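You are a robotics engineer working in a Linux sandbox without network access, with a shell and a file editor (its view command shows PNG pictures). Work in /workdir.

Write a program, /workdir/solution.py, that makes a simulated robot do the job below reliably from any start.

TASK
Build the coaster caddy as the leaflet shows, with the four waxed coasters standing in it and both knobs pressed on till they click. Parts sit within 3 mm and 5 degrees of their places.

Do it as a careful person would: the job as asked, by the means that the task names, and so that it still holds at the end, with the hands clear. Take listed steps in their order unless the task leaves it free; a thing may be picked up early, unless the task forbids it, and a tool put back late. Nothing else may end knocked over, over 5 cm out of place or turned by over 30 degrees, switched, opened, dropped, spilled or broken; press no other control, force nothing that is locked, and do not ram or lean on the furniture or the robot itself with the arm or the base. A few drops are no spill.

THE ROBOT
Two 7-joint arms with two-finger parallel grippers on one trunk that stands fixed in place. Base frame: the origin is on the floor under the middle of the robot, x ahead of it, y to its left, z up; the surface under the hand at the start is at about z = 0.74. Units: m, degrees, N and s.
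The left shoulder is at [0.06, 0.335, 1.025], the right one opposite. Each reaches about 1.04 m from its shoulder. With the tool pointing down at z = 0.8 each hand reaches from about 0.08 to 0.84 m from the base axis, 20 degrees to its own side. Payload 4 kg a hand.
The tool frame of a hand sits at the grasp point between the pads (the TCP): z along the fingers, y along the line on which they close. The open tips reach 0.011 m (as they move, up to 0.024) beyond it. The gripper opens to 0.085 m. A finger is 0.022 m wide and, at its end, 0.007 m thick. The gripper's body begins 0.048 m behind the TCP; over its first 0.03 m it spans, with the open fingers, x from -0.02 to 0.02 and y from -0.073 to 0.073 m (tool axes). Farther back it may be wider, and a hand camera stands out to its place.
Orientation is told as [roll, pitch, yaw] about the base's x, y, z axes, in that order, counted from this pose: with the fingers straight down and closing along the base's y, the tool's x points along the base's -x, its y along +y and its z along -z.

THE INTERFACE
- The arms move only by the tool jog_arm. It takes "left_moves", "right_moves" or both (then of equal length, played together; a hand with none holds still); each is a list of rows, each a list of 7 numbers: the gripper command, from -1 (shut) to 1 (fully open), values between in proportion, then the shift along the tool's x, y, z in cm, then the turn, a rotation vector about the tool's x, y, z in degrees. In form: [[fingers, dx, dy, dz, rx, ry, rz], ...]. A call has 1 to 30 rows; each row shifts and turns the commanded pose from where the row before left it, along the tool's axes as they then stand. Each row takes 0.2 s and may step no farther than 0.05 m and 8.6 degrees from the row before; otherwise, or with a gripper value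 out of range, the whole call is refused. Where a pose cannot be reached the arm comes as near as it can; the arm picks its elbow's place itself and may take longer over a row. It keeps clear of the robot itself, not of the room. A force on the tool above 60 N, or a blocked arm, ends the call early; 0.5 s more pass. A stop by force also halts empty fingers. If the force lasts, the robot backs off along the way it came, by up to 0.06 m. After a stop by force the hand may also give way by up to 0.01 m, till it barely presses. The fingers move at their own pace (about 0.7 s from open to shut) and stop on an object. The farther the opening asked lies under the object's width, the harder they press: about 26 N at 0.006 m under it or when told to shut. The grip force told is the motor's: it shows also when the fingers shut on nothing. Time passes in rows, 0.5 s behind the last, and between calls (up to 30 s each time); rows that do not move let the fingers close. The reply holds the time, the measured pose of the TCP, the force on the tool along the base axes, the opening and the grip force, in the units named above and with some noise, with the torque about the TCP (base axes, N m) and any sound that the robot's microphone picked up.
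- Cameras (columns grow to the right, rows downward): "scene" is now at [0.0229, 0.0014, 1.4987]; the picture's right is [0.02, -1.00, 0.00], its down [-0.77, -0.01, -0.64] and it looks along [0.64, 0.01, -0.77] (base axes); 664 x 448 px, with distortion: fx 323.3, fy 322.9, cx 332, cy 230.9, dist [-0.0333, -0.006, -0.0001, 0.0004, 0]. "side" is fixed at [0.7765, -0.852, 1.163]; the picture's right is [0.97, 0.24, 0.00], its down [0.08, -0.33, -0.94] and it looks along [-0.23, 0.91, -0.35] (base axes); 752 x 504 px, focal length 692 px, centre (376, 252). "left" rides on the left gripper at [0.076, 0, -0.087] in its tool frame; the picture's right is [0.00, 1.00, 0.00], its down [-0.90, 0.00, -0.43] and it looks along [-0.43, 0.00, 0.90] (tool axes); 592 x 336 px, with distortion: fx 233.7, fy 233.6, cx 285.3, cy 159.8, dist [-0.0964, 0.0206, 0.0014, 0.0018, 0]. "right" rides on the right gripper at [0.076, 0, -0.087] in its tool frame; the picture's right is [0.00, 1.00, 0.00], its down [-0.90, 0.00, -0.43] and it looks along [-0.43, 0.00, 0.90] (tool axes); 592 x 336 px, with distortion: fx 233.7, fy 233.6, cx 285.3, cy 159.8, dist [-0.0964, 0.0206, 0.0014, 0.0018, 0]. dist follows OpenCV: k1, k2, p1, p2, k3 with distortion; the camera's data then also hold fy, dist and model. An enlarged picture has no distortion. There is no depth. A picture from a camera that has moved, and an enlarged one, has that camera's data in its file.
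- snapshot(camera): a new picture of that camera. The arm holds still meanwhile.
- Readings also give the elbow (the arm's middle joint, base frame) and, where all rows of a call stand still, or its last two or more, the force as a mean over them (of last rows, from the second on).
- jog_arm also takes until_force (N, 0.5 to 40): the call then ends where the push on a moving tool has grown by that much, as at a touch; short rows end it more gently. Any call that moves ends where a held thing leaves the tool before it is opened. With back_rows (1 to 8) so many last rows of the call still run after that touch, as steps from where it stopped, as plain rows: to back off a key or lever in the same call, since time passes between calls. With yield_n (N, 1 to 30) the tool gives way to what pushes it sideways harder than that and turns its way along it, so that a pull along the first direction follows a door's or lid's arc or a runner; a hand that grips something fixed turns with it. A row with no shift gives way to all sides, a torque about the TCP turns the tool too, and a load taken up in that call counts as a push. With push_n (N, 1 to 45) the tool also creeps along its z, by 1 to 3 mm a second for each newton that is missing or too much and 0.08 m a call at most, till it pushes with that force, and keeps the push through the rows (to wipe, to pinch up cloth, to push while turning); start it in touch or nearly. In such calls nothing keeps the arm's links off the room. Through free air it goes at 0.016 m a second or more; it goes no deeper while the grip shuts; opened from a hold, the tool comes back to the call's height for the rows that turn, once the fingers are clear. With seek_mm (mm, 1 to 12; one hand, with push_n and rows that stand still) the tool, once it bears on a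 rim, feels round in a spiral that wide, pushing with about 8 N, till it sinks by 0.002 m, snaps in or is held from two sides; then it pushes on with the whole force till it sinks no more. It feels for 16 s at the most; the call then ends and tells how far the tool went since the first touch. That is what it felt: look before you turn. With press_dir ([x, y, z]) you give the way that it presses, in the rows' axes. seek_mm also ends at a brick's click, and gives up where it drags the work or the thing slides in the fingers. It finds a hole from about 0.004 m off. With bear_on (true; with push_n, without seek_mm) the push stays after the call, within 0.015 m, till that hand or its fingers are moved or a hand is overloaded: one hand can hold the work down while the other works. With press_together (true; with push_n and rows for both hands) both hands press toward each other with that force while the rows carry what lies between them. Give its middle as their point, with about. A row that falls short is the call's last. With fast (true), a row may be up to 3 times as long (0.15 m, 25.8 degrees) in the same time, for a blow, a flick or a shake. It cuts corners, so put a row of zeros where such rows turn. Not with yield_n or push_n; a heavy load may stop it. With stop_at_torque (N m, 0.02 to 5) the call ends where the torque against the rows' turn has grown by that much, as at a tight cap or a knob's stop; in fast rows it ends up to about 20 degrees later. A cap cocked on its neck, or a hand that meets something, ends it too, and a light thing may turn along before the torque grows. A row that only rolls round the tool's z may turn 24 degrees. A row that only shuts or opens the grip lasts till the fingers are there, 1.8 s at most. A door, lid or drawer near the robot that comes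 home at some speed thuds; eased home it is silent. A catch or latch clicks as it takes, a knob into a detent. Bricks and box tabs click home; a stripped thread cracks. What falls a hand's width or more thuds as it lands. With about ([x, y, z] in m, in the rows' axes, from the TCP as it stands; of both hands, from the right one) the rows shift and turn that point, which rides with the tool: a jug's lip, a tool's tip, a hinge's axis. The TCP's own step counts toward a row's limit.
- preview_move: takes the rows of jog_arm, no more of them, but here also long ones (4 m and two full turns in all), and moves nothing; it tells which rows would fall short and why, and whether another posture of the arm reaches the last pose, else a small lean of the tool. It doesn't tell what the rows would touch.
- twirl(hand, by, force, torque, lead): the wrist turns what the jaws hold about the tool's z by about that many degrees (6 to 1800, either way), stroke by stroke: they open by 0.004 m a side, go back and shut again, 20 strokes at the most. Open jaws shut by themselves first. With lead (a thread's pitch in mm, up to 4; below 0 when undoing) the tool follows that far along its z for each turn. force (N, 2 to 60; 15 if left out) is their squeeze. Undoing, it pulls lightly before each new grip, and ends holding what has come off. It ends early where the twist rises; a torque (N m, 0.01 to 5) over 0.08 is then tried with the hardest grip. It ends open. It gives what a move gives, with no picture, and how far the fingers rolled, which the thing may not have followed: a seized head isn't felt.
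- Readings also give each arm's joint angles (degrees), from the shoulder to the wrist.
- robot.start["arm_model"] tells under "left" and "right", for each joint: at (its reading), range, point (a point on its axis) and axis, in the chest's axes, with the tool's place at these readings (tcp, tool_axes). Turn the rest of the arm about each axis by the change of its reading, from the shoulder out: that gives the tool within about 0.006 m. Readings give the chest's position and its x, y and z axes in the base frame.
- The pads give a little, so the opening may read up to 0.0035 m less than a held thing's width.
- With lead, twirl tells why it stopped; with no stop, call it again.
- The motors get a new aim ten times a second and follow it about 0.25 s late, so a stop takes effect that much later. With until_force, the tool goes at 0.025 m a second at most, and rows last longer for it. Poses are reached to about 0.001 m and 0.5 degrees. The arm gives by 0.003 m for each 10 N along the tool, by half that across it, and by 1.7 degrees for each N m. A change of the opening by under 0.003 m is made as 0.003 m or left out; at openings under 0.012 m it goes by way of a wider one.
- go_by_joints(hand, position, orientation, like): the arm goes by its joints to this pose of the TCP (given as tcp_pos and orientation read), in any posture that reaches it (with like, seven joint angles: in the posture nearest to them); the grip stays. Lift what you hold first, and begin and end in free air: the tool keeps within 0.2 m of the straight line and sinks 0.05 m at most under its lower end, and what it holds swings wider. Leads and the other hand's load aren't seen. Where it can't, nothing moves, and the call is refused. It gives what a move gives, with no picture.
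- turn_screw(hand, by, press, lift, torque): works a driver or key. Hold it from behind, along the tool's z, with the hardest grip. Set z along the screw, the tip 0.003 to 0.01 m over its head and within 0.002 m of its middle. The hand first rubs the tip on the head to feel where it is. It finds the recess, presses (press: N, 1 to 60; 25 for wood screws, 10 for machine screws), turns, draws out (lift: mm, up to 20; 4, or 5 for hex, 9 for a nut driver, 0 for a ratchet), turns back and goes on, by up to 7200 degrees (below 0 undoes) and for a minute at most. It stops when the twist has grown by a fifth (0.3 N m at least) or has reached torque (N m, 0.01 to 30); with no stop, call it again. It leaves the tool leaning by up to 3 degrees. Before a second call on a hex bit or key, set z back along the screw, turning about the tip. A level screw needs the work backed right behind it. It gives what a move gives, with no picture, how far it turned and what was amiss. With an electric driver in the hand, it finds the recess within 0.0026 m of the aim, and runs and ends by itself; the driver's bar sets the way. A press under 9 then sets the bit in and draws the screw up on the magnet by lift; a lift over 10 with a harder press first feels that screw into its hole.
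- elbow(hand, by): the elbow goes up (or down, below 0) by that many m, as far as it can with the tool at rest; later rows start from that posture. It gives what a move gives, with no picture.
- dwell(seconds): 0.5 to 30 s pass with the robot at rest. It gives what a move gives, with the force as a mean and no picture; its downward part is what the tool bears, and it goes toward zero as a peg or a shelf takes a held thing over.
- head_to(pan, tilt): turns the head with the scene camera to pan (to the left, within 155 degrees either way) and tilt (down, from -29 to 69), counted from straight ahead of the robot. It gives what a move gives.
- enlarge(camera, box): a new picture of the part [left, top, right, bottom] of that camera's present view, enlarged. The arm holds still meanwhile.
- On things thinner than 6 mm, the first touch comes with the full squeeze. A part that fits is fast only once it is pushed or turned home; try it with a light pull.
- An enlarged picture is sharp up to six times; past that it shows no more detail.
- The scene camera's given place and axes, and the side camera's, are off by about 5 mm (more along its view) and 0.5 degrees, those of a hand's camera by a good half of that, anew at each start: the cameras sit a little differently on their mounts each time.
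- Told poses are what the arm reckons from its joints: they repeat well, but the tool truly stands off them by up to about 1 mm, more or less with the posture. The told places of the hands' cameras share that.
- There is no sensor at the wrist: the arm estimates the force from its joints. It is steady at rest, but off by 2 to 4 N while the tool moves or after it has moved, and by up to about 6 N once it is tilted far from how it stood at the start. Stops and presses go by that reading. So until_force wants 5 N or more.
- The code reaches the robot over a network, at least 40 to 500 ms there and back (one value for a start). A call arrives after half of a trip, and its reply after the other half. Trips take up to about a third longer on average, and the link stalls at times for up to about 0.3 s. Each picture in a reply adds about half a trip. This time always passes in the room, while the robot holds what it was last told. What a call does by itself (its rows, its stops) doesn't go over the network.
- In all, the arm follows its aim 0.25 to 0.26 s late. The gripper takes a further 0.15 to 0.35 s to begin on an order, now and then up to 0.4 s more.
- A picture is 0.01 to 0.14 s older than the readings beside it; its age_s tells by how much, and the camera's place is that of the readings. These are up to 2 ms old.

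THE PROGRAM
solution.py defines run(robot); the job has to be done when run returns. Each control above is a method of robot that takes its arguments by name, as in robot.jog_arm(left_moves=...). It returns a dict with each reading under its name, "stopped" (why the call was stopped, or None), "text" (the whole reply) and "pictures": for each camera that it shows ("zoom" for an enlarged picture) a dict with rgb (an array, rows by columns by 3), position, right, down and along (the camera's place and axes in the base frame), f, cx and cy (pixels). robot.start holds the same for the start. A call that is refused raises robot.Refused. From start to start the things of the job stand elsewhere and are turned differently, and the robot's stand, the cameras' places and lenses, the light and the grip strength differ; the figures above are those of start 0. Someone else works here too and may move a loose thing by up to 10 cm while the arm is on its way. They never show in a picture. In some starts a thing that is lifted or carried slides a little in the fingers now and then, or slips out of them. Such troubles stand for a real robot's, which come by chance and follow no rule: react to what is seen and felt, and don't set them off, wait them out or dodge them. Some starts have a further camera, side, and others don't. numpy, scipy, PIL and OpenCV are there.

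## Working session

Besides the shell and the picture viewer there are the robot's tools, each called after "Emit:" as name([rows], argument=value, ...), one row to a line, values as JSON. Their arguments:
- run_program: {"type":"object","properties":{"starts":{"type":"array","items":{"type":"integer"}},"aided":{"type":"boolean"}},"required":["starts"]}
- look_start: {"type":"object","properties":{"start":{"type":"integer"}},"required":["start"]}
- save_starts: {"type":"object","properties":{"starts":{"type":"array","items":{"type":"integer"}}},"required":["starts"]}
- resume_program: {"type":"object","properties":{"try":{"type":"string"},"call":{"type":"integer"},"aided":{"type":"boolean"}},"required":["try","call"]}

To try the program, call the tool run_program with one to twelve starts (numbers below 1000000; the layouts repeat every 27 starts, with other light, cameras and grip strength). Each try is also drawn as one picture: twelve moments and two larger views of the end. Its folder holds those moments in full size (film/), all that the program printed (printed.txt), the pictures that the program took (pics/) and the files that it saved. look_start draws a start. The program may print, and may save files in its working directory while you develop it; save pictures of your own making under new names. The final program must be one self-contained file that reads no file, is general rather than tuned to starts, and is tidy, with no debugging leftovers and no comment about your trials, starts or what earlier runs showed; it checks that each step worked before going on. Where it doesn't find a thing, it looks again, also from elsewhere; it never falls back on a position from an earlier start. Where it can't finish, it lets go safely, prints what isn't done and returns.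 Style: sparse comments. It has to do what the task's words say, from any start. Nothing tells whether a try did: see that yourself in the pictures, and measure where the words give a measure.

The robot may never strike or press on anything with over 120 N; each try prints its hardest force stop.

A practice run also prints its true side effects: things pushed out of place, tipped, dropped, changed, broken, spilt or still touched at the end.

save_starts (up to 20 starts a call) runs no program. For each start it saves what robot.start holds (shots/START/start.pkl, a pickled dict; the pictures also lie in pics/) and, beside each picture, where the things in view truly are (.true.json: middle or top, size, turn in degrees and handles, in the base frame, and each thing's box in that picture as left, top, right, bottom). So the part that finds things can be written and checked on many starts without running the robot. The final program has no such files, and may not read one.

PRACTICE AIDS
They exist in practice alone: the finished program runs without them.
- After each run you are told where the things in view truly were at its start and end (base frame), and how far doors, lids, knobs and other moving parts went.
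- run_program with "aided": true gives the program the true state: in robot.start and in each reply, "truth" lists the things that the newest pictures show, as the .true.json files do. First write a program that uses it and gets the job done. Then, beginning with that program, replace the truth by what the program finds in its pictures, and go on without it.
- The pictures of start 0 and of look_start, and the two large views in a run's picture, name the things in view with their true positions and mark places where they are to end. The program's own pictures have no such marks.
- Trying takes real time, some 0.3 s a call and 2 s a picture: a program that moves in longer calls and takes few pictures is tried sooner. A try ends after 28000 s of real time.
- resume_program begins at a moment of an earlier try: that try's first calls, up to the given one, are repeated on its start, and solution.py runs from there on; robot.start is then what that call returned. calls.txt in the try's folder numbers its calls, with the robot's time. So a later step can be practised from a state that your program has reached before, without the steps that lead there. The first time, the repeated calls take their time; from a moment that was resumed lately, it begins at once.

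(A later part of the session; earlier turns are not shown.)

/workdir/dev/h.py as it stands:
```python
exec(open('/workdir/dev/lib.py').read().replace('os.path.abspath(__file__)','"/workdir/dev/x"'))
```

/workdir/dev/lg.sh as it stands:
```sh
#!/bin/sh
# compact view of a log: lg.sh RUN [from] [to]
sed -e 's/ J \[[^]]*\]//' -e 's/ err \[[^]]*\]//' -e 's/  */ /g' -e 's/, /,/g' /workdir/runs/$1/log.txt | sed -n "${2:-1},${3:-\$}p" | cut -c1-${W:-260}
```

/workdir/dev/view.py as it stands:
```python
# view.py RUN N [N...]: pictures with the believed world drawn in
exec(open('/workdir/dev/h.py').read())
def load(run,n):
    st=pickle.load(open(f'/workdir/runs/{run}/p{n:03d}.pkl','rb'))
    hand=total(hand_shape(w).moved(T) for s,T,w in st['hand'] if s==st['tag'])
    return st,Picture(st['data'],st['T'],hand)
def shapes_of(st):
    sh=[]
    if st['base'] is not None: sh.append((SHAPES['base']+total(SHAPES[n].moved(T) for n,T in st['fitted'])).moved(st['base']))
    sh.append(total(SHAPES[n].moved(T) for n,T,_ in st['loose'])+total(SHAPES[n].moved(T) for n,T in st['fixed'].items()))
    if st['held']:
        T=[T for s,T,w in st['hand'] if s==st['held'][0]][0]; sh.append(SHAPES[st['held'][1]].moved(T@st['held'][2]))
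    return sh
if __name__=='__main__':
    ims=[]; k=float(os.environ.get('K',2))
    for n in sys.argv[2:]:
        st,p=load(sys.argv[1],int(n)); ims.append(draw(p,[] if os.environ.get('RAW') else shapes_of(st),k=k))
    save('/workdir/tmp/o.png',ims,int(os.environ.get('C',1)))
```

Emit:
run_program(starts=[4,6,7,8,9,10], aided=true)

```text
start 4: the program ran to its end; ended at 73 s after 39 calls; force stops 0; side effects: caddy end1 on the floor; picture: runs/020_start4/film.png
truly, at the start (base frame, m): caddy base middle [0.529, -0.089, 0.75], turned 90.0 degrees; waxed coaster middle [0.535, 0.249, 0.792], turned 0.0 degrees; waxed coaster middle [0.535, 0.203, 0.792], turned 0.0 degrees; waxed coaster middle [0.535, 0.157, 0.792], turned 0.0 degrees; waxed coaster middle [0.535, 0.111, 0.792], turned 0.0 degrees; caddy end piece middle [0.535, -0.223, 0.83], turned -90.0 degrees; caddy rail middle [0.354, 0.12, 0.751], turned -108.0 degrees; caddy end piece middle [0.535, -0.287, 0.83], turned -90.0 degrees; caddy rail middle [0.417, 0.179, 0.751], turned -90.0 degrees; caddy handle bar middle [0.388, -0.089, 0.746], turned -105.0 degrees; caddy knob middle [0.499, 0.054, 0.751], turned 51.0 degrees; caddy knob middle [0.379, -0.2, 0.751], turned 13.0 degrees; red hose plug middle [0.495, -0.428, 0.747], turned -90.0 degrees; coaster caddy leaflet middle [0.725, -0.031, 0.873], turned -89.0 degrees; red hose plug middle [0.495, -0.482, 0.747], turned -90.0 degrees; red trainer hose middle [0.403, -0.493, 0.744]
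truly, at the end (base frame, m): caddy base middle [0.529, -0.089, 0.75], turned 90.0 degrees; waxed coaster middle [0.535, 0.249, 0.792], turned 0.0 degrees; waxed coaster middle [0.535, 0.203, 0.792], turned 0.0 degrees; waxed coaster middle [0.535, 0.157, 0.792], turned 0.0 degrees; waxed coaster middle [0.535, 0.111, 0.792], turned 0.0 degrees; caddy end piece middle [0.529, -0.155, 0.831], turned -90.0 degrees; caddy rail middle [0.354, 0.12, 0.751], turned -108.0 degrees; caddy end piece middle [0.232, -0.286, 0.167], turned -85.0 degrees; caddy rail middle [0.417, 0.179, 0.751], turned -90.0 degrees; caddy handle bar middle [0.388, -0.089, 0.746], turned -105.0 degrees; caddy knob middle [0.499, 0.054, 0.751], turned 51.0 degrees; caddy knob middle [0.379, -0.2, 0.751], turned 13.0 degrees; coaster caddy leaflet middle [0.725, -0.031, 0.873], turned -89.0 degrees; red hose plug middle [0.495, -0.428, 0.747], turned -90.0 degrees; red hose plug middle [0.495, -0.482, 0.747], turned -90.0 degrees
Not done: the end piece slipped out

start 6: the program ran to its end; ended at 39 s after 22 calls; force stops 0; side effects: none; picture: runs/020_start6/film.png
truly, at the start (base frame, m): caddy base middle [0.509, 0.028, 0.75], turned 177.0 degrees; waxed coaster middle [0.535, 0.299, 0.792], turned 0.0 degrees; waxed coaster middle [0.535, 0.253, 0.792], turned 0.0 degrees; waxed coaster middle [0.535, 0.207, 0.792], turned 0.0 degrees; waxed coaster middle [0.535, 0.161, 0.792], turned 0.0 degrees; caddy end piece middle [0.535, -0.173, 0.83], turned -90.0 degrees; caddy rail middle [0.385, 0.213, 0.751], turned 103.0 degrees; caddy end piece middle [0.535, -0.237, 0.83], turned -90.0 degrees; caddy rail middle [0.367, 0.021, 0.751], turned -73.0 degrees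; caddy handle bar middle [0.398, -0.257, 0.746], turned -65.0 degrees; caddy knob middle [0.476, -0.106, 0.751], turned 128.0 degrees; caddy knob middle [0.594, -0.323, 0.751], turned 1.0 degrees; coaster caddy leaflet middle [0.731, 0.076, 0.873], turned -92.0 degrees; red hose plug middle [0.495, -0.378, 0.747], turned -90.0 degrees; red hose plug middle [0.495, -0.432, 0.747], turned -90.0 degrees; red trainer hose middle [0.403, -0.443, 0.744]
truly, at the end (base frame, m): caddy base middle [0.509, 0.028, 0.75], turned 177.0 degrees; waxed coaster middle [0.535, 0.299, 0.792], turned 0.0 degrees; waxed coaster middle [0.535, 0.253, 0.792], turned 0.0 degrees; waxed coaster middle [0.535, 0.207, 0.792], turned 0.0 degrees; waxed coaster middle [0.535, 0.161, 0.792], turned 0.0 degrees; caddy end piece middle [0.535, -0.173, 0.83], turned -90.0 degrees; caddy rail middle [0.385, 0.213, 0.751], turned 103.0 degrees; caddy end piece middle [0.535, -0.237, 0.83], turned -90.0 degrees; caddy rail middle [0.367, 0.021, 0.751], turned -73.0 degrees; caddy handle bar middle [0.398, -0.257, 0.746], turned -65.0 degrees; caddy knob middle [0.476, -0.106, 0.751], turned 128.0 degrees; caddy knob middle [0.594, -0.323, 0.751], turned 1.0 degrees
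Not done: no end piece was found

start 7: the program ran to its end; ended at 642 s after 313 calls; force stops 0; side effects: none; picture: runs/020_start7/film.png
truly, at the start (base frame, m): caddy base middle [0.46, -0.092, 0.75], turned 81.0 degrees; waxed coaster middle [0.485, 0.199, 0.792], turned 0.0 degrees; waxed coaster middle [0.485, 0.153, 0.792], turned 0.0 degrees; waxed coaster middle [0.485, 0.107, 0.792], turned 0.0 degrees; waxed coaster middle [0.485, 0.061, 0.792], turned 0.0 degrees; caddy end piece middle [0.485, -0.273, 0.83], turned -90.0 degrees; caddy rail middle [0.298, 0.094, 0.751], turned -102.0 degrees; caddy end piece middle [0.485, -0.337, 0.83], turned -90.0 degrees; caddy rail middle [0.366, 0.11, 0.751], turned -106.0 degrees; caddy handle bar middle [0.311, -0.162, 0.746], turned -103.0 degrees; caddy knob middle [0.405, -0.218, 0.751], turned -170.0 degrees; caddy knob middle [0.372, -0.291, 0.751], turned 72.0 degrees; coaster caddy leaflet middle [0.679, -0.083, 0.873], turned -86.0 degrees; red hose plug middle [0.445, -0.478, 0.747], turned -90.0 degrees; red hose plug middle [0.445, -0.532, 0.747], turned -90.0 degrees
truly, at the end (base frame, m): caddy base middle [0.462, -0.09, 0.75], turned 81.0 degrees; waxed coaster middle [0.468, -0.052, 0.793], turned -9.0 degrees; waxed coaster middle [0.464, -0.077, 0.793], turned -9.0 degrees; waxed coaster middle [0.459, -0.103, 0.793], turned -9.0 degrees; waxed coaster middle [0.456, -0.128, 0.793], turned -9.0 degrees; caddy end piece middle [0.451, -0.155, 0.831], turned -99.0 degrees; caddy rail middle [0.407, -0.081, 0.787], turned -99.0 degrees; caddy end piece middle [0.473, -0.024, 0.831], turned -99.0 degrees; caddy rail middle [0.516, -0.099, 0.787], turned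 -99.0 degrees; caddy handle bar middle [0.462, -0.089, 0.898], turned -99.0 degrees; caddy knob middle [0.473, -0.024, 0.915], turned -144.0 degrees; caddy knob middle [0.451, -0.155, 0.915], turned 95.0 degrees; green trainer hose middle [0.353, -0.655, 0.744]

start 8: the program ran to its end; ended at 166 s after 83 calls; force stops 0; side effects: caddy end1 is still touched; picture: runs/020_start8/film.png
truly, at the start (base frame, m): caddy base middle [0.403, -0.169, 0.75], turned -65.0 degrees; waxed coaster middle [0.435, 0.149, 0.792], turned 0.0 degrees; waxed coaster middle [0.435, 0.103, 0.792], turned 0.0 degrees; waxed coaster middle [0.435, 0.057, 0.792], turned 0.0 degrees; waxed coaster middle [0.435, 0.011, 0.792], turned 0.0 degrees; caddy end piece middle [0.435, -0.323, 0.83], turned -90.0 degrees; caddy rail middle [0.256, 0.03, 0.751], turned -84.0 degrees; caddy end piece middle [0.435, -0.387, 0.83], turned -90.0 degrees; caddy rail middle [0.311, 0.041, 0.751], turned 77.0 degrees; caddy handle bar middle [0.249, -0.444, 0.746], turned 93.0 degrees; caddy knob middle [0.46, -0.483, 0.751], turned 130.0 degrees; caddy knob middle [0.324, -0.371, 0.751], turned -129.0 degrees; red hose plug middle [0.395, -0.528, 0.747], turned -90.0 degrees; red hose plug middle [0.395, -0.582, 0.747], turned -90.0 degrees; green hose plug middle [0.395, -0.64, 0.747], turned -90.0 degrees; green hose plug middle [0.395, -0.694, 0.747], turned -90.0 degrees
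truly, at the end (base frame, m): caddy base middle [0.399, -0.169, 0.75], turned -66.0 degrees; waxed coaster middle [0.435, 0.149, 0.792], turned 0.0 degrees; waxed coaster middle [0.435, 0.103, 0.792], turned 0.0 degrees; waxed coaster middle [0.435, 0.057, 0.792], turned 0.0 degrees; waxed coaster middle [0.435, 0.011, 0.792], turned 0.0 degrees; caddy end piece middle [0.373, -0.109, 0.831], turned -66.0 degrees; caddy rail middle [0.256, 0.03, 0.751], turned -84.0 degrees; caddy end piece middle [0.428, -0.23, 0.852], turned -66.0 degrees; caddy rail middle [0.311, 0.041, 0.751], turned 77.0 degrees; caddy handle bar middle [0.249, -0.444, 0.746], turned 93.0 degrees; caddy knob middle [0.46, -0.483, 0.751], turned 130.0 degrees; caddy knob middle [0.324, -0.371, 0.751], turned -129.0 degrees; coaster caddy leaflet middle [0.64, -0.114, 0.873], turned -93.0 degrees; red hose plug middle [0.395, -0.528, 0.747], turned -90.0 degrees; red hose plug middle [0.395, -0.582, 0.747], turned -90.0 degrees; red trainer hose middle [0.303, -0.593, 0.744]
Not done: the end piece didn't go home

start 9: the program ran to its end; ended at 47 s after 22 calls; force stops 0; side effects: none; picture: runs/020_start9/film.png
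truly, at the start (base frame, m): caddy base middle [0.529, -0.095, 0.75], turned 18.0 degrees; waxed coaster middle [0.535, 0.199, 0.792], turned 0.0 degrees; waxed coaster middle [0.535, 0.153, 0.792], turned 0.0 degrees; waxed coaster middle [0.535, 0.107, 0.792], turned 0.0 degrees; waxed coaster middle [0.535, 0.061, 0.792], turned 0.0 degrees; caddy end piece middle [0.535, -0.273, 0.83], turned -90.0 degrees; caddy rail middle [0.349, 0.134, 0.751], turned -93.0 degrees; caddy end piece middle [0.535, -0.337, 0.83], turned -90.0 degrees; caddy rail middle [0.421, 0.125, 0.751], turned -71.0 degrees; caddy handle bar middle [0.379, -0.125, 0.746], turned -90.0 degrees; caddy knob middle [0.674, -0.365, 0.751], turned 61.0 degrees; caddy knob middle [0.468, -0.395, 0.751], turned 156.0 degrees; coaster caddy leaflet middle [0.746, -0.106, 0.873], turned -90.0 degrees; red hose plug middle [0.495, -0.478, 0.747], turned -90.0 degrees; red hose plug middle [0.495, -0.532, 0.747], turned -90.0 degrees; red trainer hose middle [0.403, -0.543, 0.744]
truly, at the end (base frame, m): caddy base middle [0.529, -0.095, 0.75], turned 18.0 degrees; waxed coaster middle [0.535, 0.199, 0.792], turned 0.0 degrees; waxed coaster middle [0.535, 0.153, 0.792], turned 0.0 degrees; waxed coaster middle [0.535, 0.107, 0.792], turned 0.0 degrees; waxed coaster middle [0.535, 0.061, 0.792], turned 0.0 degrees; caddy end piece middle [0.535, -0.273, 0.83], turned -90.0 degrees; caddy rail middle [0.349, 0.134, 0.751], turned -93.0 degrees; caddy end piece middle [0.535, -0.337, 0.83], turned -90.0 degrees; caddy rail middle [0.421, 0.125, 0.751], turned -71.0 degrees; caddy handle bar middle [0.379, -0.125, 0.746], turned -90.0 degrees; caddy knob middle [0.674, -0.365, 0.751], turned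 61.0 degrees; caddy knob middle [0.468, -0.395, 0.751], turned 156.0 degrees; green trainer hose middle [0.403, -0.655, 0.744]
Not done: no end piece was found

start 10: the program ran to its end; ended at 352 s after 184 calls; force stops 0; side effects: caddy coaster2 is still touched; picture: runs/020_start10/film.png
truly, at the start (base frame, m): caddy base middle [0.545, -0.016, 0.75], turned -76.0 degrees; waxed coaster middle [0.535, 0.299, 0.792], turned 0.0 degrees; waxed coaster middle [0.535, 0.253, 0.792], turned 0.0 degrees; waxed coaster middle [0.535, 0.207, 0.792], turned 0.0 degrees; waxed coaster middle [0.535, 0.161, 0.792], turned 0.0 degrees; caddy end piece middle [0.535, -0.173, 0.83], turned -90.0 degrees; caddy rail middle [0.386, 0.225, 0.751], turned -89.0 degrees; caddy end piece middle [0.535, -0.237, 0.83], turned -90.0 degrees; caddy rail middle [0.337, 0.2, 0.751], turned -84.0 degrees; caddy handle bar middle [0.399, 0.009, 0.746], turned -97.0 degrees; caddy knob middle [0.438, -0.272, 0.751], turned -180.0 degrees; caddy knob middle [0.398, -0.165, 0.751], turned 180.0 degrees; coaster caddy leaflet middle [0.75, 0.017, 0.873], turned -91.0 degrees; red hose plug middle [0.495, -0.378, 0.747], turned -90.0 degrees
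truly, at the end (base frame, m): caddy base middle [0.543, -0.016, 0.75], turned -77.0 degrees; waxed coaster middle [0.535, 0.299, 0.792], turned 0.0 degrees; waxed coaster middle [0.535, 0.253, 0.792], turned 0.0 degrees; waxed coaster middle [0.525, -0.008, 0.843], turned 14.0 degrees; waxed coaster middle [0.534, 0.022, 0.793], turned 14.0 degrees; caddy end piece middle [0.558, -0.08, 0.831], turned -77.0 degrees; caddy rail middle [0.489, -0.028, 0.787], turned -77.0 degrees; caddy end piece middle [0.528, 0.049, 0.831], turned -77.0 degrees; caddy rail middle [0.597, -0.003, 0.787], turned -77.0 degrees; caddy handle bar middle [0.399, 0.009, 0.746], turned -97.0 degrees; caddy knob middle [0.438, -0.272, 0.751], turned -180.0 degrees; caddy knob middle [0.398, -0.165, 0.751], turned 180.0 degrees; coaster caddy leaflet middle [0.75, 0.017, 0.873], turned -91.0 degrees; red hose plug middle [0.495, -0.378, 0.747], turned -90.0 degrees; red hose plug middle [0.495, -0.432, 0.747], turned -90.0 degrees
Not done: the coaster didn't go home
```

```bash
cd /workdir; W=330 dev/lg.sh 020_start4 | tail -12 | grep -v FINAL; echo; W=200 dev/lg.sh 020_start6 | grep -v FINAL | tail -22 | head -16; ls runs/020_start4/film
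```

```text
 73 #33 t63 r 4 [0.5348,-0.2867,0.9676] [0.0,0.1,0.2] F [0.2,-0.1,0.3] w 0.0276 
 75 #34 t67 r 17 {'until_force': 10} [0.5349,-0.2866,0.8824] [0.0,0.1,0.2] F [-1.0,-0.6,1.0] w 0.0276 
 76 #35 t68 r 2 [0.5349,-0.2869,0.8823] [0.0,0.1,0.2] F [-1.1,-0.4,0.9] w 0.012 
 81 #36 t72 r 24 [0.5335,-0.2265,1.0829] [-0.2,0.2,0.2] F [-0.4,1.2,0.5] w 0.0 STOP heard: thud stopped in row 18 (right hand): the held thing left the tool; the commanded pose is now the measured one
 81 TROUBLE the end piece slipped out
 82 #37 snapshot left
 83 #38 snapshot right
 84 #39 snapshot scene
 84 end

 8 #5 enlarge scene
 22 STATE at call 5
 27 #6 preview every row is in reach
 27 PLAN end piece right cost 0.62 part (534.7 -168.2 760.0 | [0. 0. 0.3]) grip (0.0 0.0 123.0 | [0. 0. 0.]) rock 0 seat (-66.0 0.0 0.0 | [ 0. 0. 90.]) 0
 29 #7 t20 r 1 [0.1295,-0.7502,1.0787] [0.0,0.1,-130.0] F [0.2,-0.3,0.3] w 0.0851 
 32 #8 t26 r 21 [0.5341,-0.1691,0.9679] [0.1,-0.1,0.5] F [-1.1,-0.1,0.1] w 0.0851 
 35 #10 snapshot right
 35 fit check_part sup 0.00 n 0 chg [0. 0. 0. 0. 0. 0.] (534.7 -168.2 760.0 | [0. 0. 0.])
 36 #11 preview every row is in reach
 36 PLAN end piece right cost 0.28 part (535.0 -232.2 760.0 | [0. 0. 0.3]) grip (0.0 0.0 123.0 | [0. 0. 0.]) rock 0 seat (-66.0 0.0 0.0 | [ 0. 0. 90.]) 0
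 37 #12 t30 r 1 [0.5341,-0.1678,0.9683] [0.1,-0.2,0.5] F [-0.5,-1.0,0.2] w 0.0851 
 38 #13 t31 r 2 [0.5345,-0.2317,0.9427] [0.3,-0.1,0.5] F [1.0,-0.7,-0.9] w 0.0851 
 40 #15 snapshot right
 41 fit check_part sup 0.00 n 0 chg [0. 0. 0. 0. 0. 0.] (535.0 -232.2 760.0 | [0. 0. 0.])
 44 #16 t37 r 21 [0.1288,-0.749,1.0811] [0.0,0.1,-130.2] F [-0.8,-0.8,-0.7] w 0.0851 
 46 #18 snapshot scene
00_0s.png
01_6s.png
02_12s.png
03_20s.png
04_27s.png
05_35s.png
06_46s.png
07_51s.png
08_56s.png
09_63s.png
10_73s.png
11_73s.png
```

View /workdir/runs/020_start4/film.png

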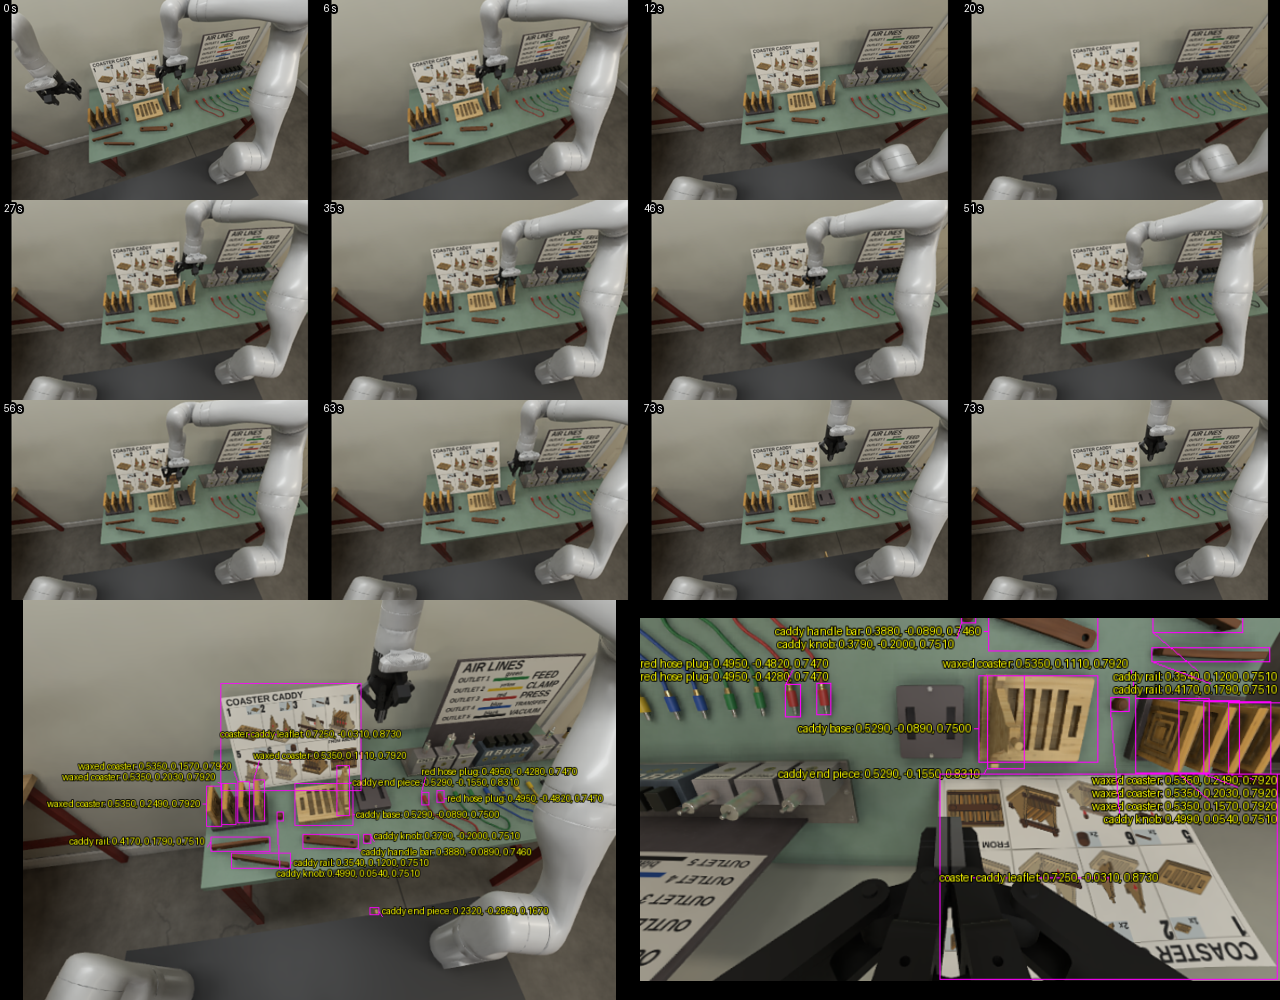

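```bash
cd /workdir; grep -h calibrate runs/020_*/log.txt; echo; W=170 dev/lg.sh 020_start8 | grep "PLAN\|HELD\|sight\|short\|miss\|confirm\|check_part" | sed 's/STOP.*/STOP/' | head -50 | tail -38;  echo; W=200 dev/lg.sh 020_start10 | grep -v FINAL | grep -A200 "PLAN coaster" | grep "PLAN\|HELD\|sight\|short\|miss\|confirm\|check_part"| sed 's/STOP.*/STOP/' | head -42
```

```text
   0 calibrate left 1.0 [ 1.14  0.61 -2.51  0.03  0.03  0.01]
   0 calibrate right 1.0 [ 0.98  0.93  7.18  0.03  0.01 -0.02]
   0 calibrate left 1.0 [-1.09  0.63  4.84  0.03  0.04  0.08]
   0 calibrate right 1.0 [-0.42  0.14  5.61  0.03  0.06  0.08]
   0 calibrate left 0.98 [0.99 0.09 4.97 0.01 0.1  0.09]
   0 calibrate right 0.98 [ 1.7  -2.48 -1.57  0.09  0.01 -0.06]
   0 calibrate left 1.0 [-0.22  1.3   0.06  0.02  0.03  0.04]
   0 calibrate right 0.98 [ 0.97 -3.57  6.3   0.11  0.07  0.06]
   0 calibrate left 1.0 [-1.28 -2.26 -0.13  0.04  0.02  0.02]
   0 calibrate right 1.0 [ 1.92  0.51  3.45  0.   -0.02 -0.17]
   0 calibrate left 1.0 [-0.   -0.71  0.25  0.06 -0.04 -0.05]
   0 calibrate right 1.0 [ 2.09  0.39 -2.24  0.04  0.   -0.08]

 72 fit confirm sup 0.87 n 101 chg [-0.47 -0.14 -0.01 -0.18 0.01 -0.07] (375.9 -109.6 760.0 | [-0.2 0. 24.7])
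 73 PLAN end piece right cost 0.18 part (436.0 -387.6 760.0 | [0. 0. 0.3]) grip (0.0 0.0 123.0 | [ 0. 0. 180.]) rock 0 seat (-66.0 0.0 0.0 | [ 0. 0. -90.]) 0
 77 fit check_part sup 0.87 n 105 chg [-0.98 0.51 0.57 -0.11 -0.04 -1.4 ] (435.0 -387.1 760.6 | [-0.1 -0. -1.4])
 77 fit check_part sup 0.62 n 149 chg [ 0.82 -1.91 0.07 -0.02 -0.01 0.13] (251.1 -446.7 740.1 | [-0. -0. 0.1])
 77 fit check_part sup 0.46 n 24 chg [-0.37 0.06 -0.13 0. 0.02 -0. ] (459.8 -482.8 739.9 | [ 0. 0. -0.])
 89 fit sight sup 0.77 n 93 chg [-0.1 0.17 0.12 -0.16 0.03 -0.13] (429.9 -228.8 921.9 | [-90.1 -0.1 24.9])
 89 HELD true-believed [-0.1 -0.1 -6.9] tilt 0
 95 fit sight sup 0.82 n 94 chg [ 0.46 0.49 0.06 -0.21 -0.01 -0.57] (431.7 -229.1 896.8 | [-90.1 -0.6 24.9])
 95 HELD true-believed [-0.1 0.1 -6.7] tilt 0
 96 miss [ 0.17 0.07 -20.35]
 100 short 6.5
 104 short 6.3
 106 short 6.4
 108 short 6.2
 111 short 6.3
 113 short 6.3
 116 short 6.2
 118 short 6.2
 120 short 6.2
 124 fit sight sup 0.81 n 93 chg [ 0.27 0.48 -0.07 -0.06 -0.04 0.14] (431.4 -228.6 896.7 | [-90.5 0.9 25. ])
 124 HELD true-believed [-0.7 0.3 -6.1] tilt 0
 125 miss [ -0.36 0.71 -19.77]
 128 short 5.2
 130 short 5.1
 132 short 5.2
 134 short 5.3
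 137 short 5.1
 138 short 5.3
 140 short 5.4
 142 short 5.2
 144 short 5.2
 148 fit sight sup 0.83 n 93 chg [-0.05 0.38 -0.05 -0.11 -0.05 0.63] (428.4 -229.1 898.0 | [-89.9 1.5 25.1])
 148 HELD true-believed [-0.1 0.4 -4.9] tilt 0
 149 miss [ 0.69 -0.79 -20.09]
 152 short 5.0
 154 short 5.0
 157 short 5.0
 158 short 4.9

 200 PLAN coaster right cost 2.08 part (535.4 159.3 745.0 | [ 0. 0. -0.4]) grip (-43.2 0.0 102.6 | [ 0. -20. 0.]) rock 0 seat (39.0 0.0 -14.0 | [ 0. 0. -90.]) 2
 206 fit check_part sup 0.88 n 93 chg [-0.33 1.78 -0.02 0.02 0.03 -0.4 ] (535.1 161.1 745.0 | [ 0. 0. -0.4])
 216 fit sight sup 0.94 n 85 chg [-0.38 1.27 0.16 0. 0.01 -0.2 ] (498.0 10.1 1040.2 | [ -92.2 20. -167.7])
 217 HELD true-believed [-0.4 0.5 1.6] tilt 92
 225 fit sight sup 0.90 n 86 chg [-0.59 0.38 -0.01 0.15 0.02 -0.12] (497.5 9.5 899.1 | [ -92.1 20.1 -167.7])
 225 HELD true-believed [-1.7 0.5 0.8] tilt 92
 227 miss [ 0.27 1.02 -54.72]
 234 short -1.7
 241 fit confirm sup 0.96 n 76 chg [-0.22 0.13 -0.89 0.03 -0.48 -0.04] (535.2 22.7 745.1 | [ 0. -0.5 13.3])
 242 PLAN coaster right cost 4.00 part (535.7 205.3 745.0 | [ 0. 0. -0.4]) grip (-45.0 0.0 100.8 | [ 0. -30. 0.]) rock 0 seat (13.0 0.0 -14.0 | [ 0. 0. -90.]) 2
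 246 fit check_part sup 0.92 n 93 chg [-0.65 1.47 -0.11 0.06 0.07 -0.13] (535.0 206.8 744.9 | [ 0.1 0.1 -0.1])
 262 fit sight sup 0.78 n 72 chg [-0.41 0.72 0.24 0.01 0.09 -0.09] (502.8 -15.8 1039.4 | [ -92.3 30. -168.2])
 262 HELD true-believed [-3.2 0.1 -3.4] tilt 92
 273 fit sight sup 0.62 n 72 chg [ 0.2 -0.33 0.13 0.01 0.1 0.49] (503.9 -14.9 899.1 | [ -92.5 30.6 -167.7])
 273 HELD true-believed [-3.1 0.7 -4. ] tilt 92
 275 miss [ -1.49 0. -55.81]
 276 short 51.2
 278 short 51.3
 280 short 50.9
 281 short 50.6
 283 short 51.2
 287 short 50.4
 290 short 50.8
 293 short 50.1
 296 short 50.5
 299 fit sight sup 0.61 n 64 chg [-2.33 -0.61 -0.08 0.02 -0.01 -0.38] (503.3 -15.1 900.3 | [ -92.1 29.1 -167.2])
 300 HELD true-believed [-9.8 -0.2 -6.8] tilt 91
 301 miss [ 0.9 0.29 -56.02]
 304 short 51.5
 307 short 51.8
 310 short 51.7
 313 short 51.5
 316 short 52.0
 319 short 51.2
 322 short 52.1
 325 short 50.8
 328 short 52.6
 332 fit sight sup 0.61 n 59 chg [-2.44 -0.52 -0.1 0.13 -0.08 -0.56] (503.1 -15.0 898.1 | [ -92.1 29.4 -167.8])
 332 HELD true-believed [-16.3 -0. -10.2] tilt 91
 334 miss [ 0.53 -0.19 -56.22]
 336 short 53.8
 338 short 53.7
```

```bash
cd /workdir; W=200 dev/lg.sh 020_start7 | grep "PLAN\|HELD\|short\|confirm\|snap\$" | sed -e 's/STOP.*/STOP/' -e 's/true-believed//' -e 's/part (.*grip/grip/' -e 's/seat.*//' -e 's/chg \(\[[^]]*\]\).*/\1/' -e 's/^ *[0-9]* //' | tr '\n' ' ' | sed 's/PLAN/\n/g'; echo; grep -h "fit sight" runs/020_start7/log.txt | sed 's/.*err//' | cut -c1-40 | awk 'NR%2==0' | tr '\n' ' '; grep -h "#.*snap$" runs/020_start7/log.txt | cut -c1-200; K=1 C=2 python3 dev/view.py 020_start10 $(grep -B1 "fit sight" runs/020_start10/log.txt | grep snapshot | tail -5 | head -2 | sed 's/.*#\([0-9]*\).*/\1/') 
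```

```text
 end piece right cost 0.47 grip (0.0 0.0 123.0 | [0. 0. 0.]) rock 0  HELD  [-0.6 -0.2 -0.2] tilt 0 HELD  [ 0. 0.1 -0.7] tilt 1 short 13.6 short 0.3 fit confirm sup 0.89 n 100 [ 0.37 0.47 0.14 -0.29 -0.03 -0.05] 
 end piece right cost 0.31 grip (0.0 0.0 123.0 | [ 0. 0. 180.]) rock 0  HELD  [ 0. -0.6 -1.3] tilt 0 HELD  [ 0.1 -0.2 -1.3] tilt 0 short 0.5 fit confirm sup 0.88 n 100 [-0.08 -0.04 -1.56 0.35 -0.4 0.05] 
 rail right cost 0.27 grip (0.0 0.0 29.0 | [ 0. 0. 180.]) rock 0  HELD  [ 0.8 -0.6 -0.3] tilt 0 HELD  [0.5 0. 0.1] tilt 1 short 5.3 short 5.4 short 5.3 short 5.3 short 5.1 short 5.0 short 4.9 short 5.2 short 5.1 short 5.2 short 2.6 HELD  [ 0.9 -0.9 1.9] tilt 3 short -0.0 fit confirm sup 1.00 n 88 [-0.35 -0.25 -0.5 0.05 -0.34 0.08] 
 rail right cost 0.60 grip (-25.0 0.0 29.0 | [ 0. 0. 180.]) rock 0  HELD  [ 0.5 -0.8 -0.2] tilt 0 HELD  [ 0.7 -0.6 0. ] tilt 0 short 0.8 fit confirm sup 1.00 n 82 [ 0.01 -0.23 -0.41 0.06 -0.15 0.34] 
 coaster right cost 2.07 grip (-43.2 0.0 102.6 | [ 0. -20. 0.]) rock 0  HELD  [0.3 0.1 0.8] tilt 89 HELD  [-1.1 0.6 0.7] tilt 89 short 13.4 short 13.3 short 13.3 short 12.9 short 13.5 short 13.1 short 13.3 short 13.0 short 13.4 HELD  [-1.1 0.1 0.9] tilt 87 short 11.9 short -1.3 fit confirm sup 0.96 n 77 [ 0.04 0.11 -0.16 -0.14 0.23 -0.34] 
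 coaster right cost 3.90 grip (-43.2 0.0 102.6 | [ 0. -20. 0.]) rock 0  HELD  [-0.4 -0. 0.4] tilt 89 HELD  [-0.5 0.3 1.1] tilt 88 short 13.6 short 12.9 short 13.6 short 13.0 short 13.6 short 13.0 short 13.6 short 13.0 short 12.8 HELD  [-1.1 0. 1. ] tilt 87 short -0.9 fit confirm sup 0.87 n 97 [ 0.06 0.18 -0.46 0.12 0.08 -0.01] 
 coaster right cost 3.91 grip (-43.2 0.0 102.6 | [ 0. -20. 0.]) rock 0  HELD  [-0.5 0.1 0.7] tilt 88 HELD  [-0.6 -0.3 1.1] tilt 88 short -0.9 fit confirm sup 0.88 n 77 [ 0.05 0.15 -0.64 -0.06 0.26 -0.13] 
 coaster right cost 3.86 grip (-43.2 0.0 102.6 | [ 0. -20. 0.]) rock 0  HELD  [-2.4 0.2 -2.8] tilt 88 HELD  [ 0.7 -0.3 -0.7] tilt 88 HELD  [ 0.4 0.3 -0.4] tilt 88 short 0.6 fit confirm sup 0.94 n 77 [-0.09 -0.09 -0.72 0.15 0.5 -0.04] 
 handle bar right cost 0.48 grip (4.4 -0.0 27.6 | [ 0. -12. 180.]) rock 0  HELD  [ 0.6 -0.7 0.4] tilt 0 HELD  [ 0.5 -0.8 1.4] tilt 0 short -1.4 fit confirm sup 0.93 n 107 [ 0.54 -0.09 -0.89 -0.02 0.69 0.06] 
 knob right cost 1.67 grip (0.0 0.0 28.0 | [ 0. 0. -150.]) rock 0  HELD  [1.7 0.5 2. ] tilt 0 short 6.8 short 7.3 short 8.6 short 7.9 short -0.7 #282 t578 r 9 {'until_force': 22} [0.4496,-0.1551,0.928] [0.2,0.5,-128.5] F [-3.0,0.2,22.3] w 0.0196 heard: snap fit confirm sup 0.94 n 18 [ 0.24 -0.11 -1.38 -0.04 -0.04 -0.01] 
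 knob right cost 1.96 grip (2.2 -3.8 29.1 | [ 0. -12. 120.]) rock 0  HELD  [ 0.6 -1.1 1.2] tilt 0 HELD  [ 1.1 -1.4 1.2] tilt 0 short -0.1 #307 t628 r 9 {'until_force': 22} [0.4737,-0.0235,0.9297] [-0.1,-12.1,141.3] F [-3.2,0.0,17.3] w 0.0196 heard: snap fit confirm sup 1.00 n 19 [-0.35 0.03 -1.39 0. -0.1 0.01] 
 [0.37 0.39 0.11 0.15 0.27 0.25] (450.9   [0.32 0.38 0.1  0.14 0.26 0.22] (471.3   [0.22 0.6  0.11 0.4  0.11 0.48] (407.0   [1.5  0.6  0.12 0.4  0.12 0.91] (511.4   [0.28 0.31 0.17 0.25 0.14 0.15] (419.3   [0.3  0.32 0.17 0.28 0.15 0.16] (415.6   [0.27 0.29 0.17 0.24 0.14 0.16] (422.3   [0.28 0.31 0.16 0.23 0.14 0.15] (426.8   [0.47 0.5  0.17 0.24 0.23 0.22] (431.4   [0.38 0.45 0.16 0.23 0.15 0.26] (432.7   [0.09 0.27 0.09 0.36 0.11 0.17] (460.3   [0.36 0.49 0.15 0.39 0.3  0.  ] (471.1   559   #282 t578 r 9 {'until_force': 22} [0.4496, -0.1551, 0.928] [0.2, 0.5, -128.5] F [-3.0, 0.2, 22.3] w 0.0196 J [  4  26 -28 100  14  57  14]  heard: snap
 619   #307 t628 r 9 {'until_force': 22} [0.4737, -0.0235, 0.9297] [-0.1, -12.1, 141.3] F [-3.2, 0.0, 17.3] w 0.0196 J [ 22  37 -14  78  -3  69 -71]  heard: snap
```

View /workdir/tmp/o.png

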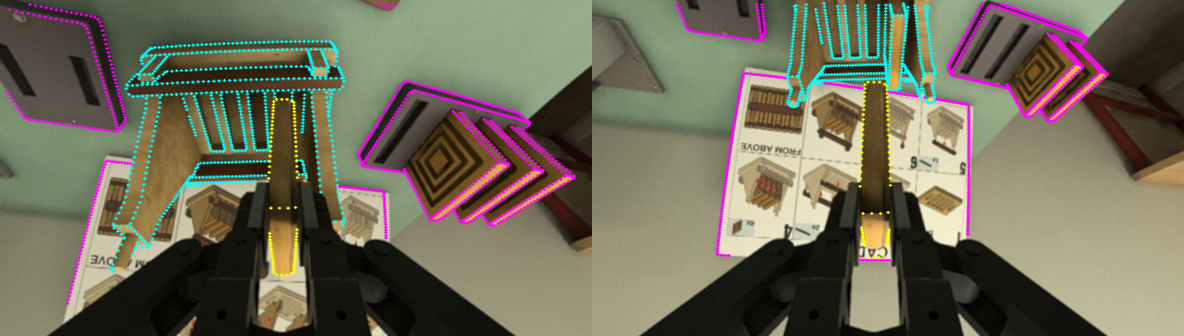

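```bash
cd /workdir; ls; wc -l dev/*.py; cat mk.sh
```

```text
__pycache__
dev
mk.sh
pics
runs
shots
solution.py
start0
tmp
   22 dev/collect.py
  108 dev/dbg.py
    1 dev/h.py
   30 dev/lib.py
   54 dev/mini.py
   13 dev/mont.py
  311 dev/p1_geom.py
  282 dev/p2_vision.py
  143 dev/p3_arm.py
  185 dev/p4_kit.py
  335 dev/p5_job.py
   41 dev/plan_test.py
   26 dev/rect.py
   18 dev/view.py
 1569 total
#!/bin/sh
# ./mk.sh [final]
cd /workdir
if [ "$1" = final ]; then cat dev/p[0-9]_*.py > solution.py; else cat dev/p[0-9]_*.py dev/dbg.py > solution.py; fi
python3 -m py_compile solution.py && wc -l solution.py
```

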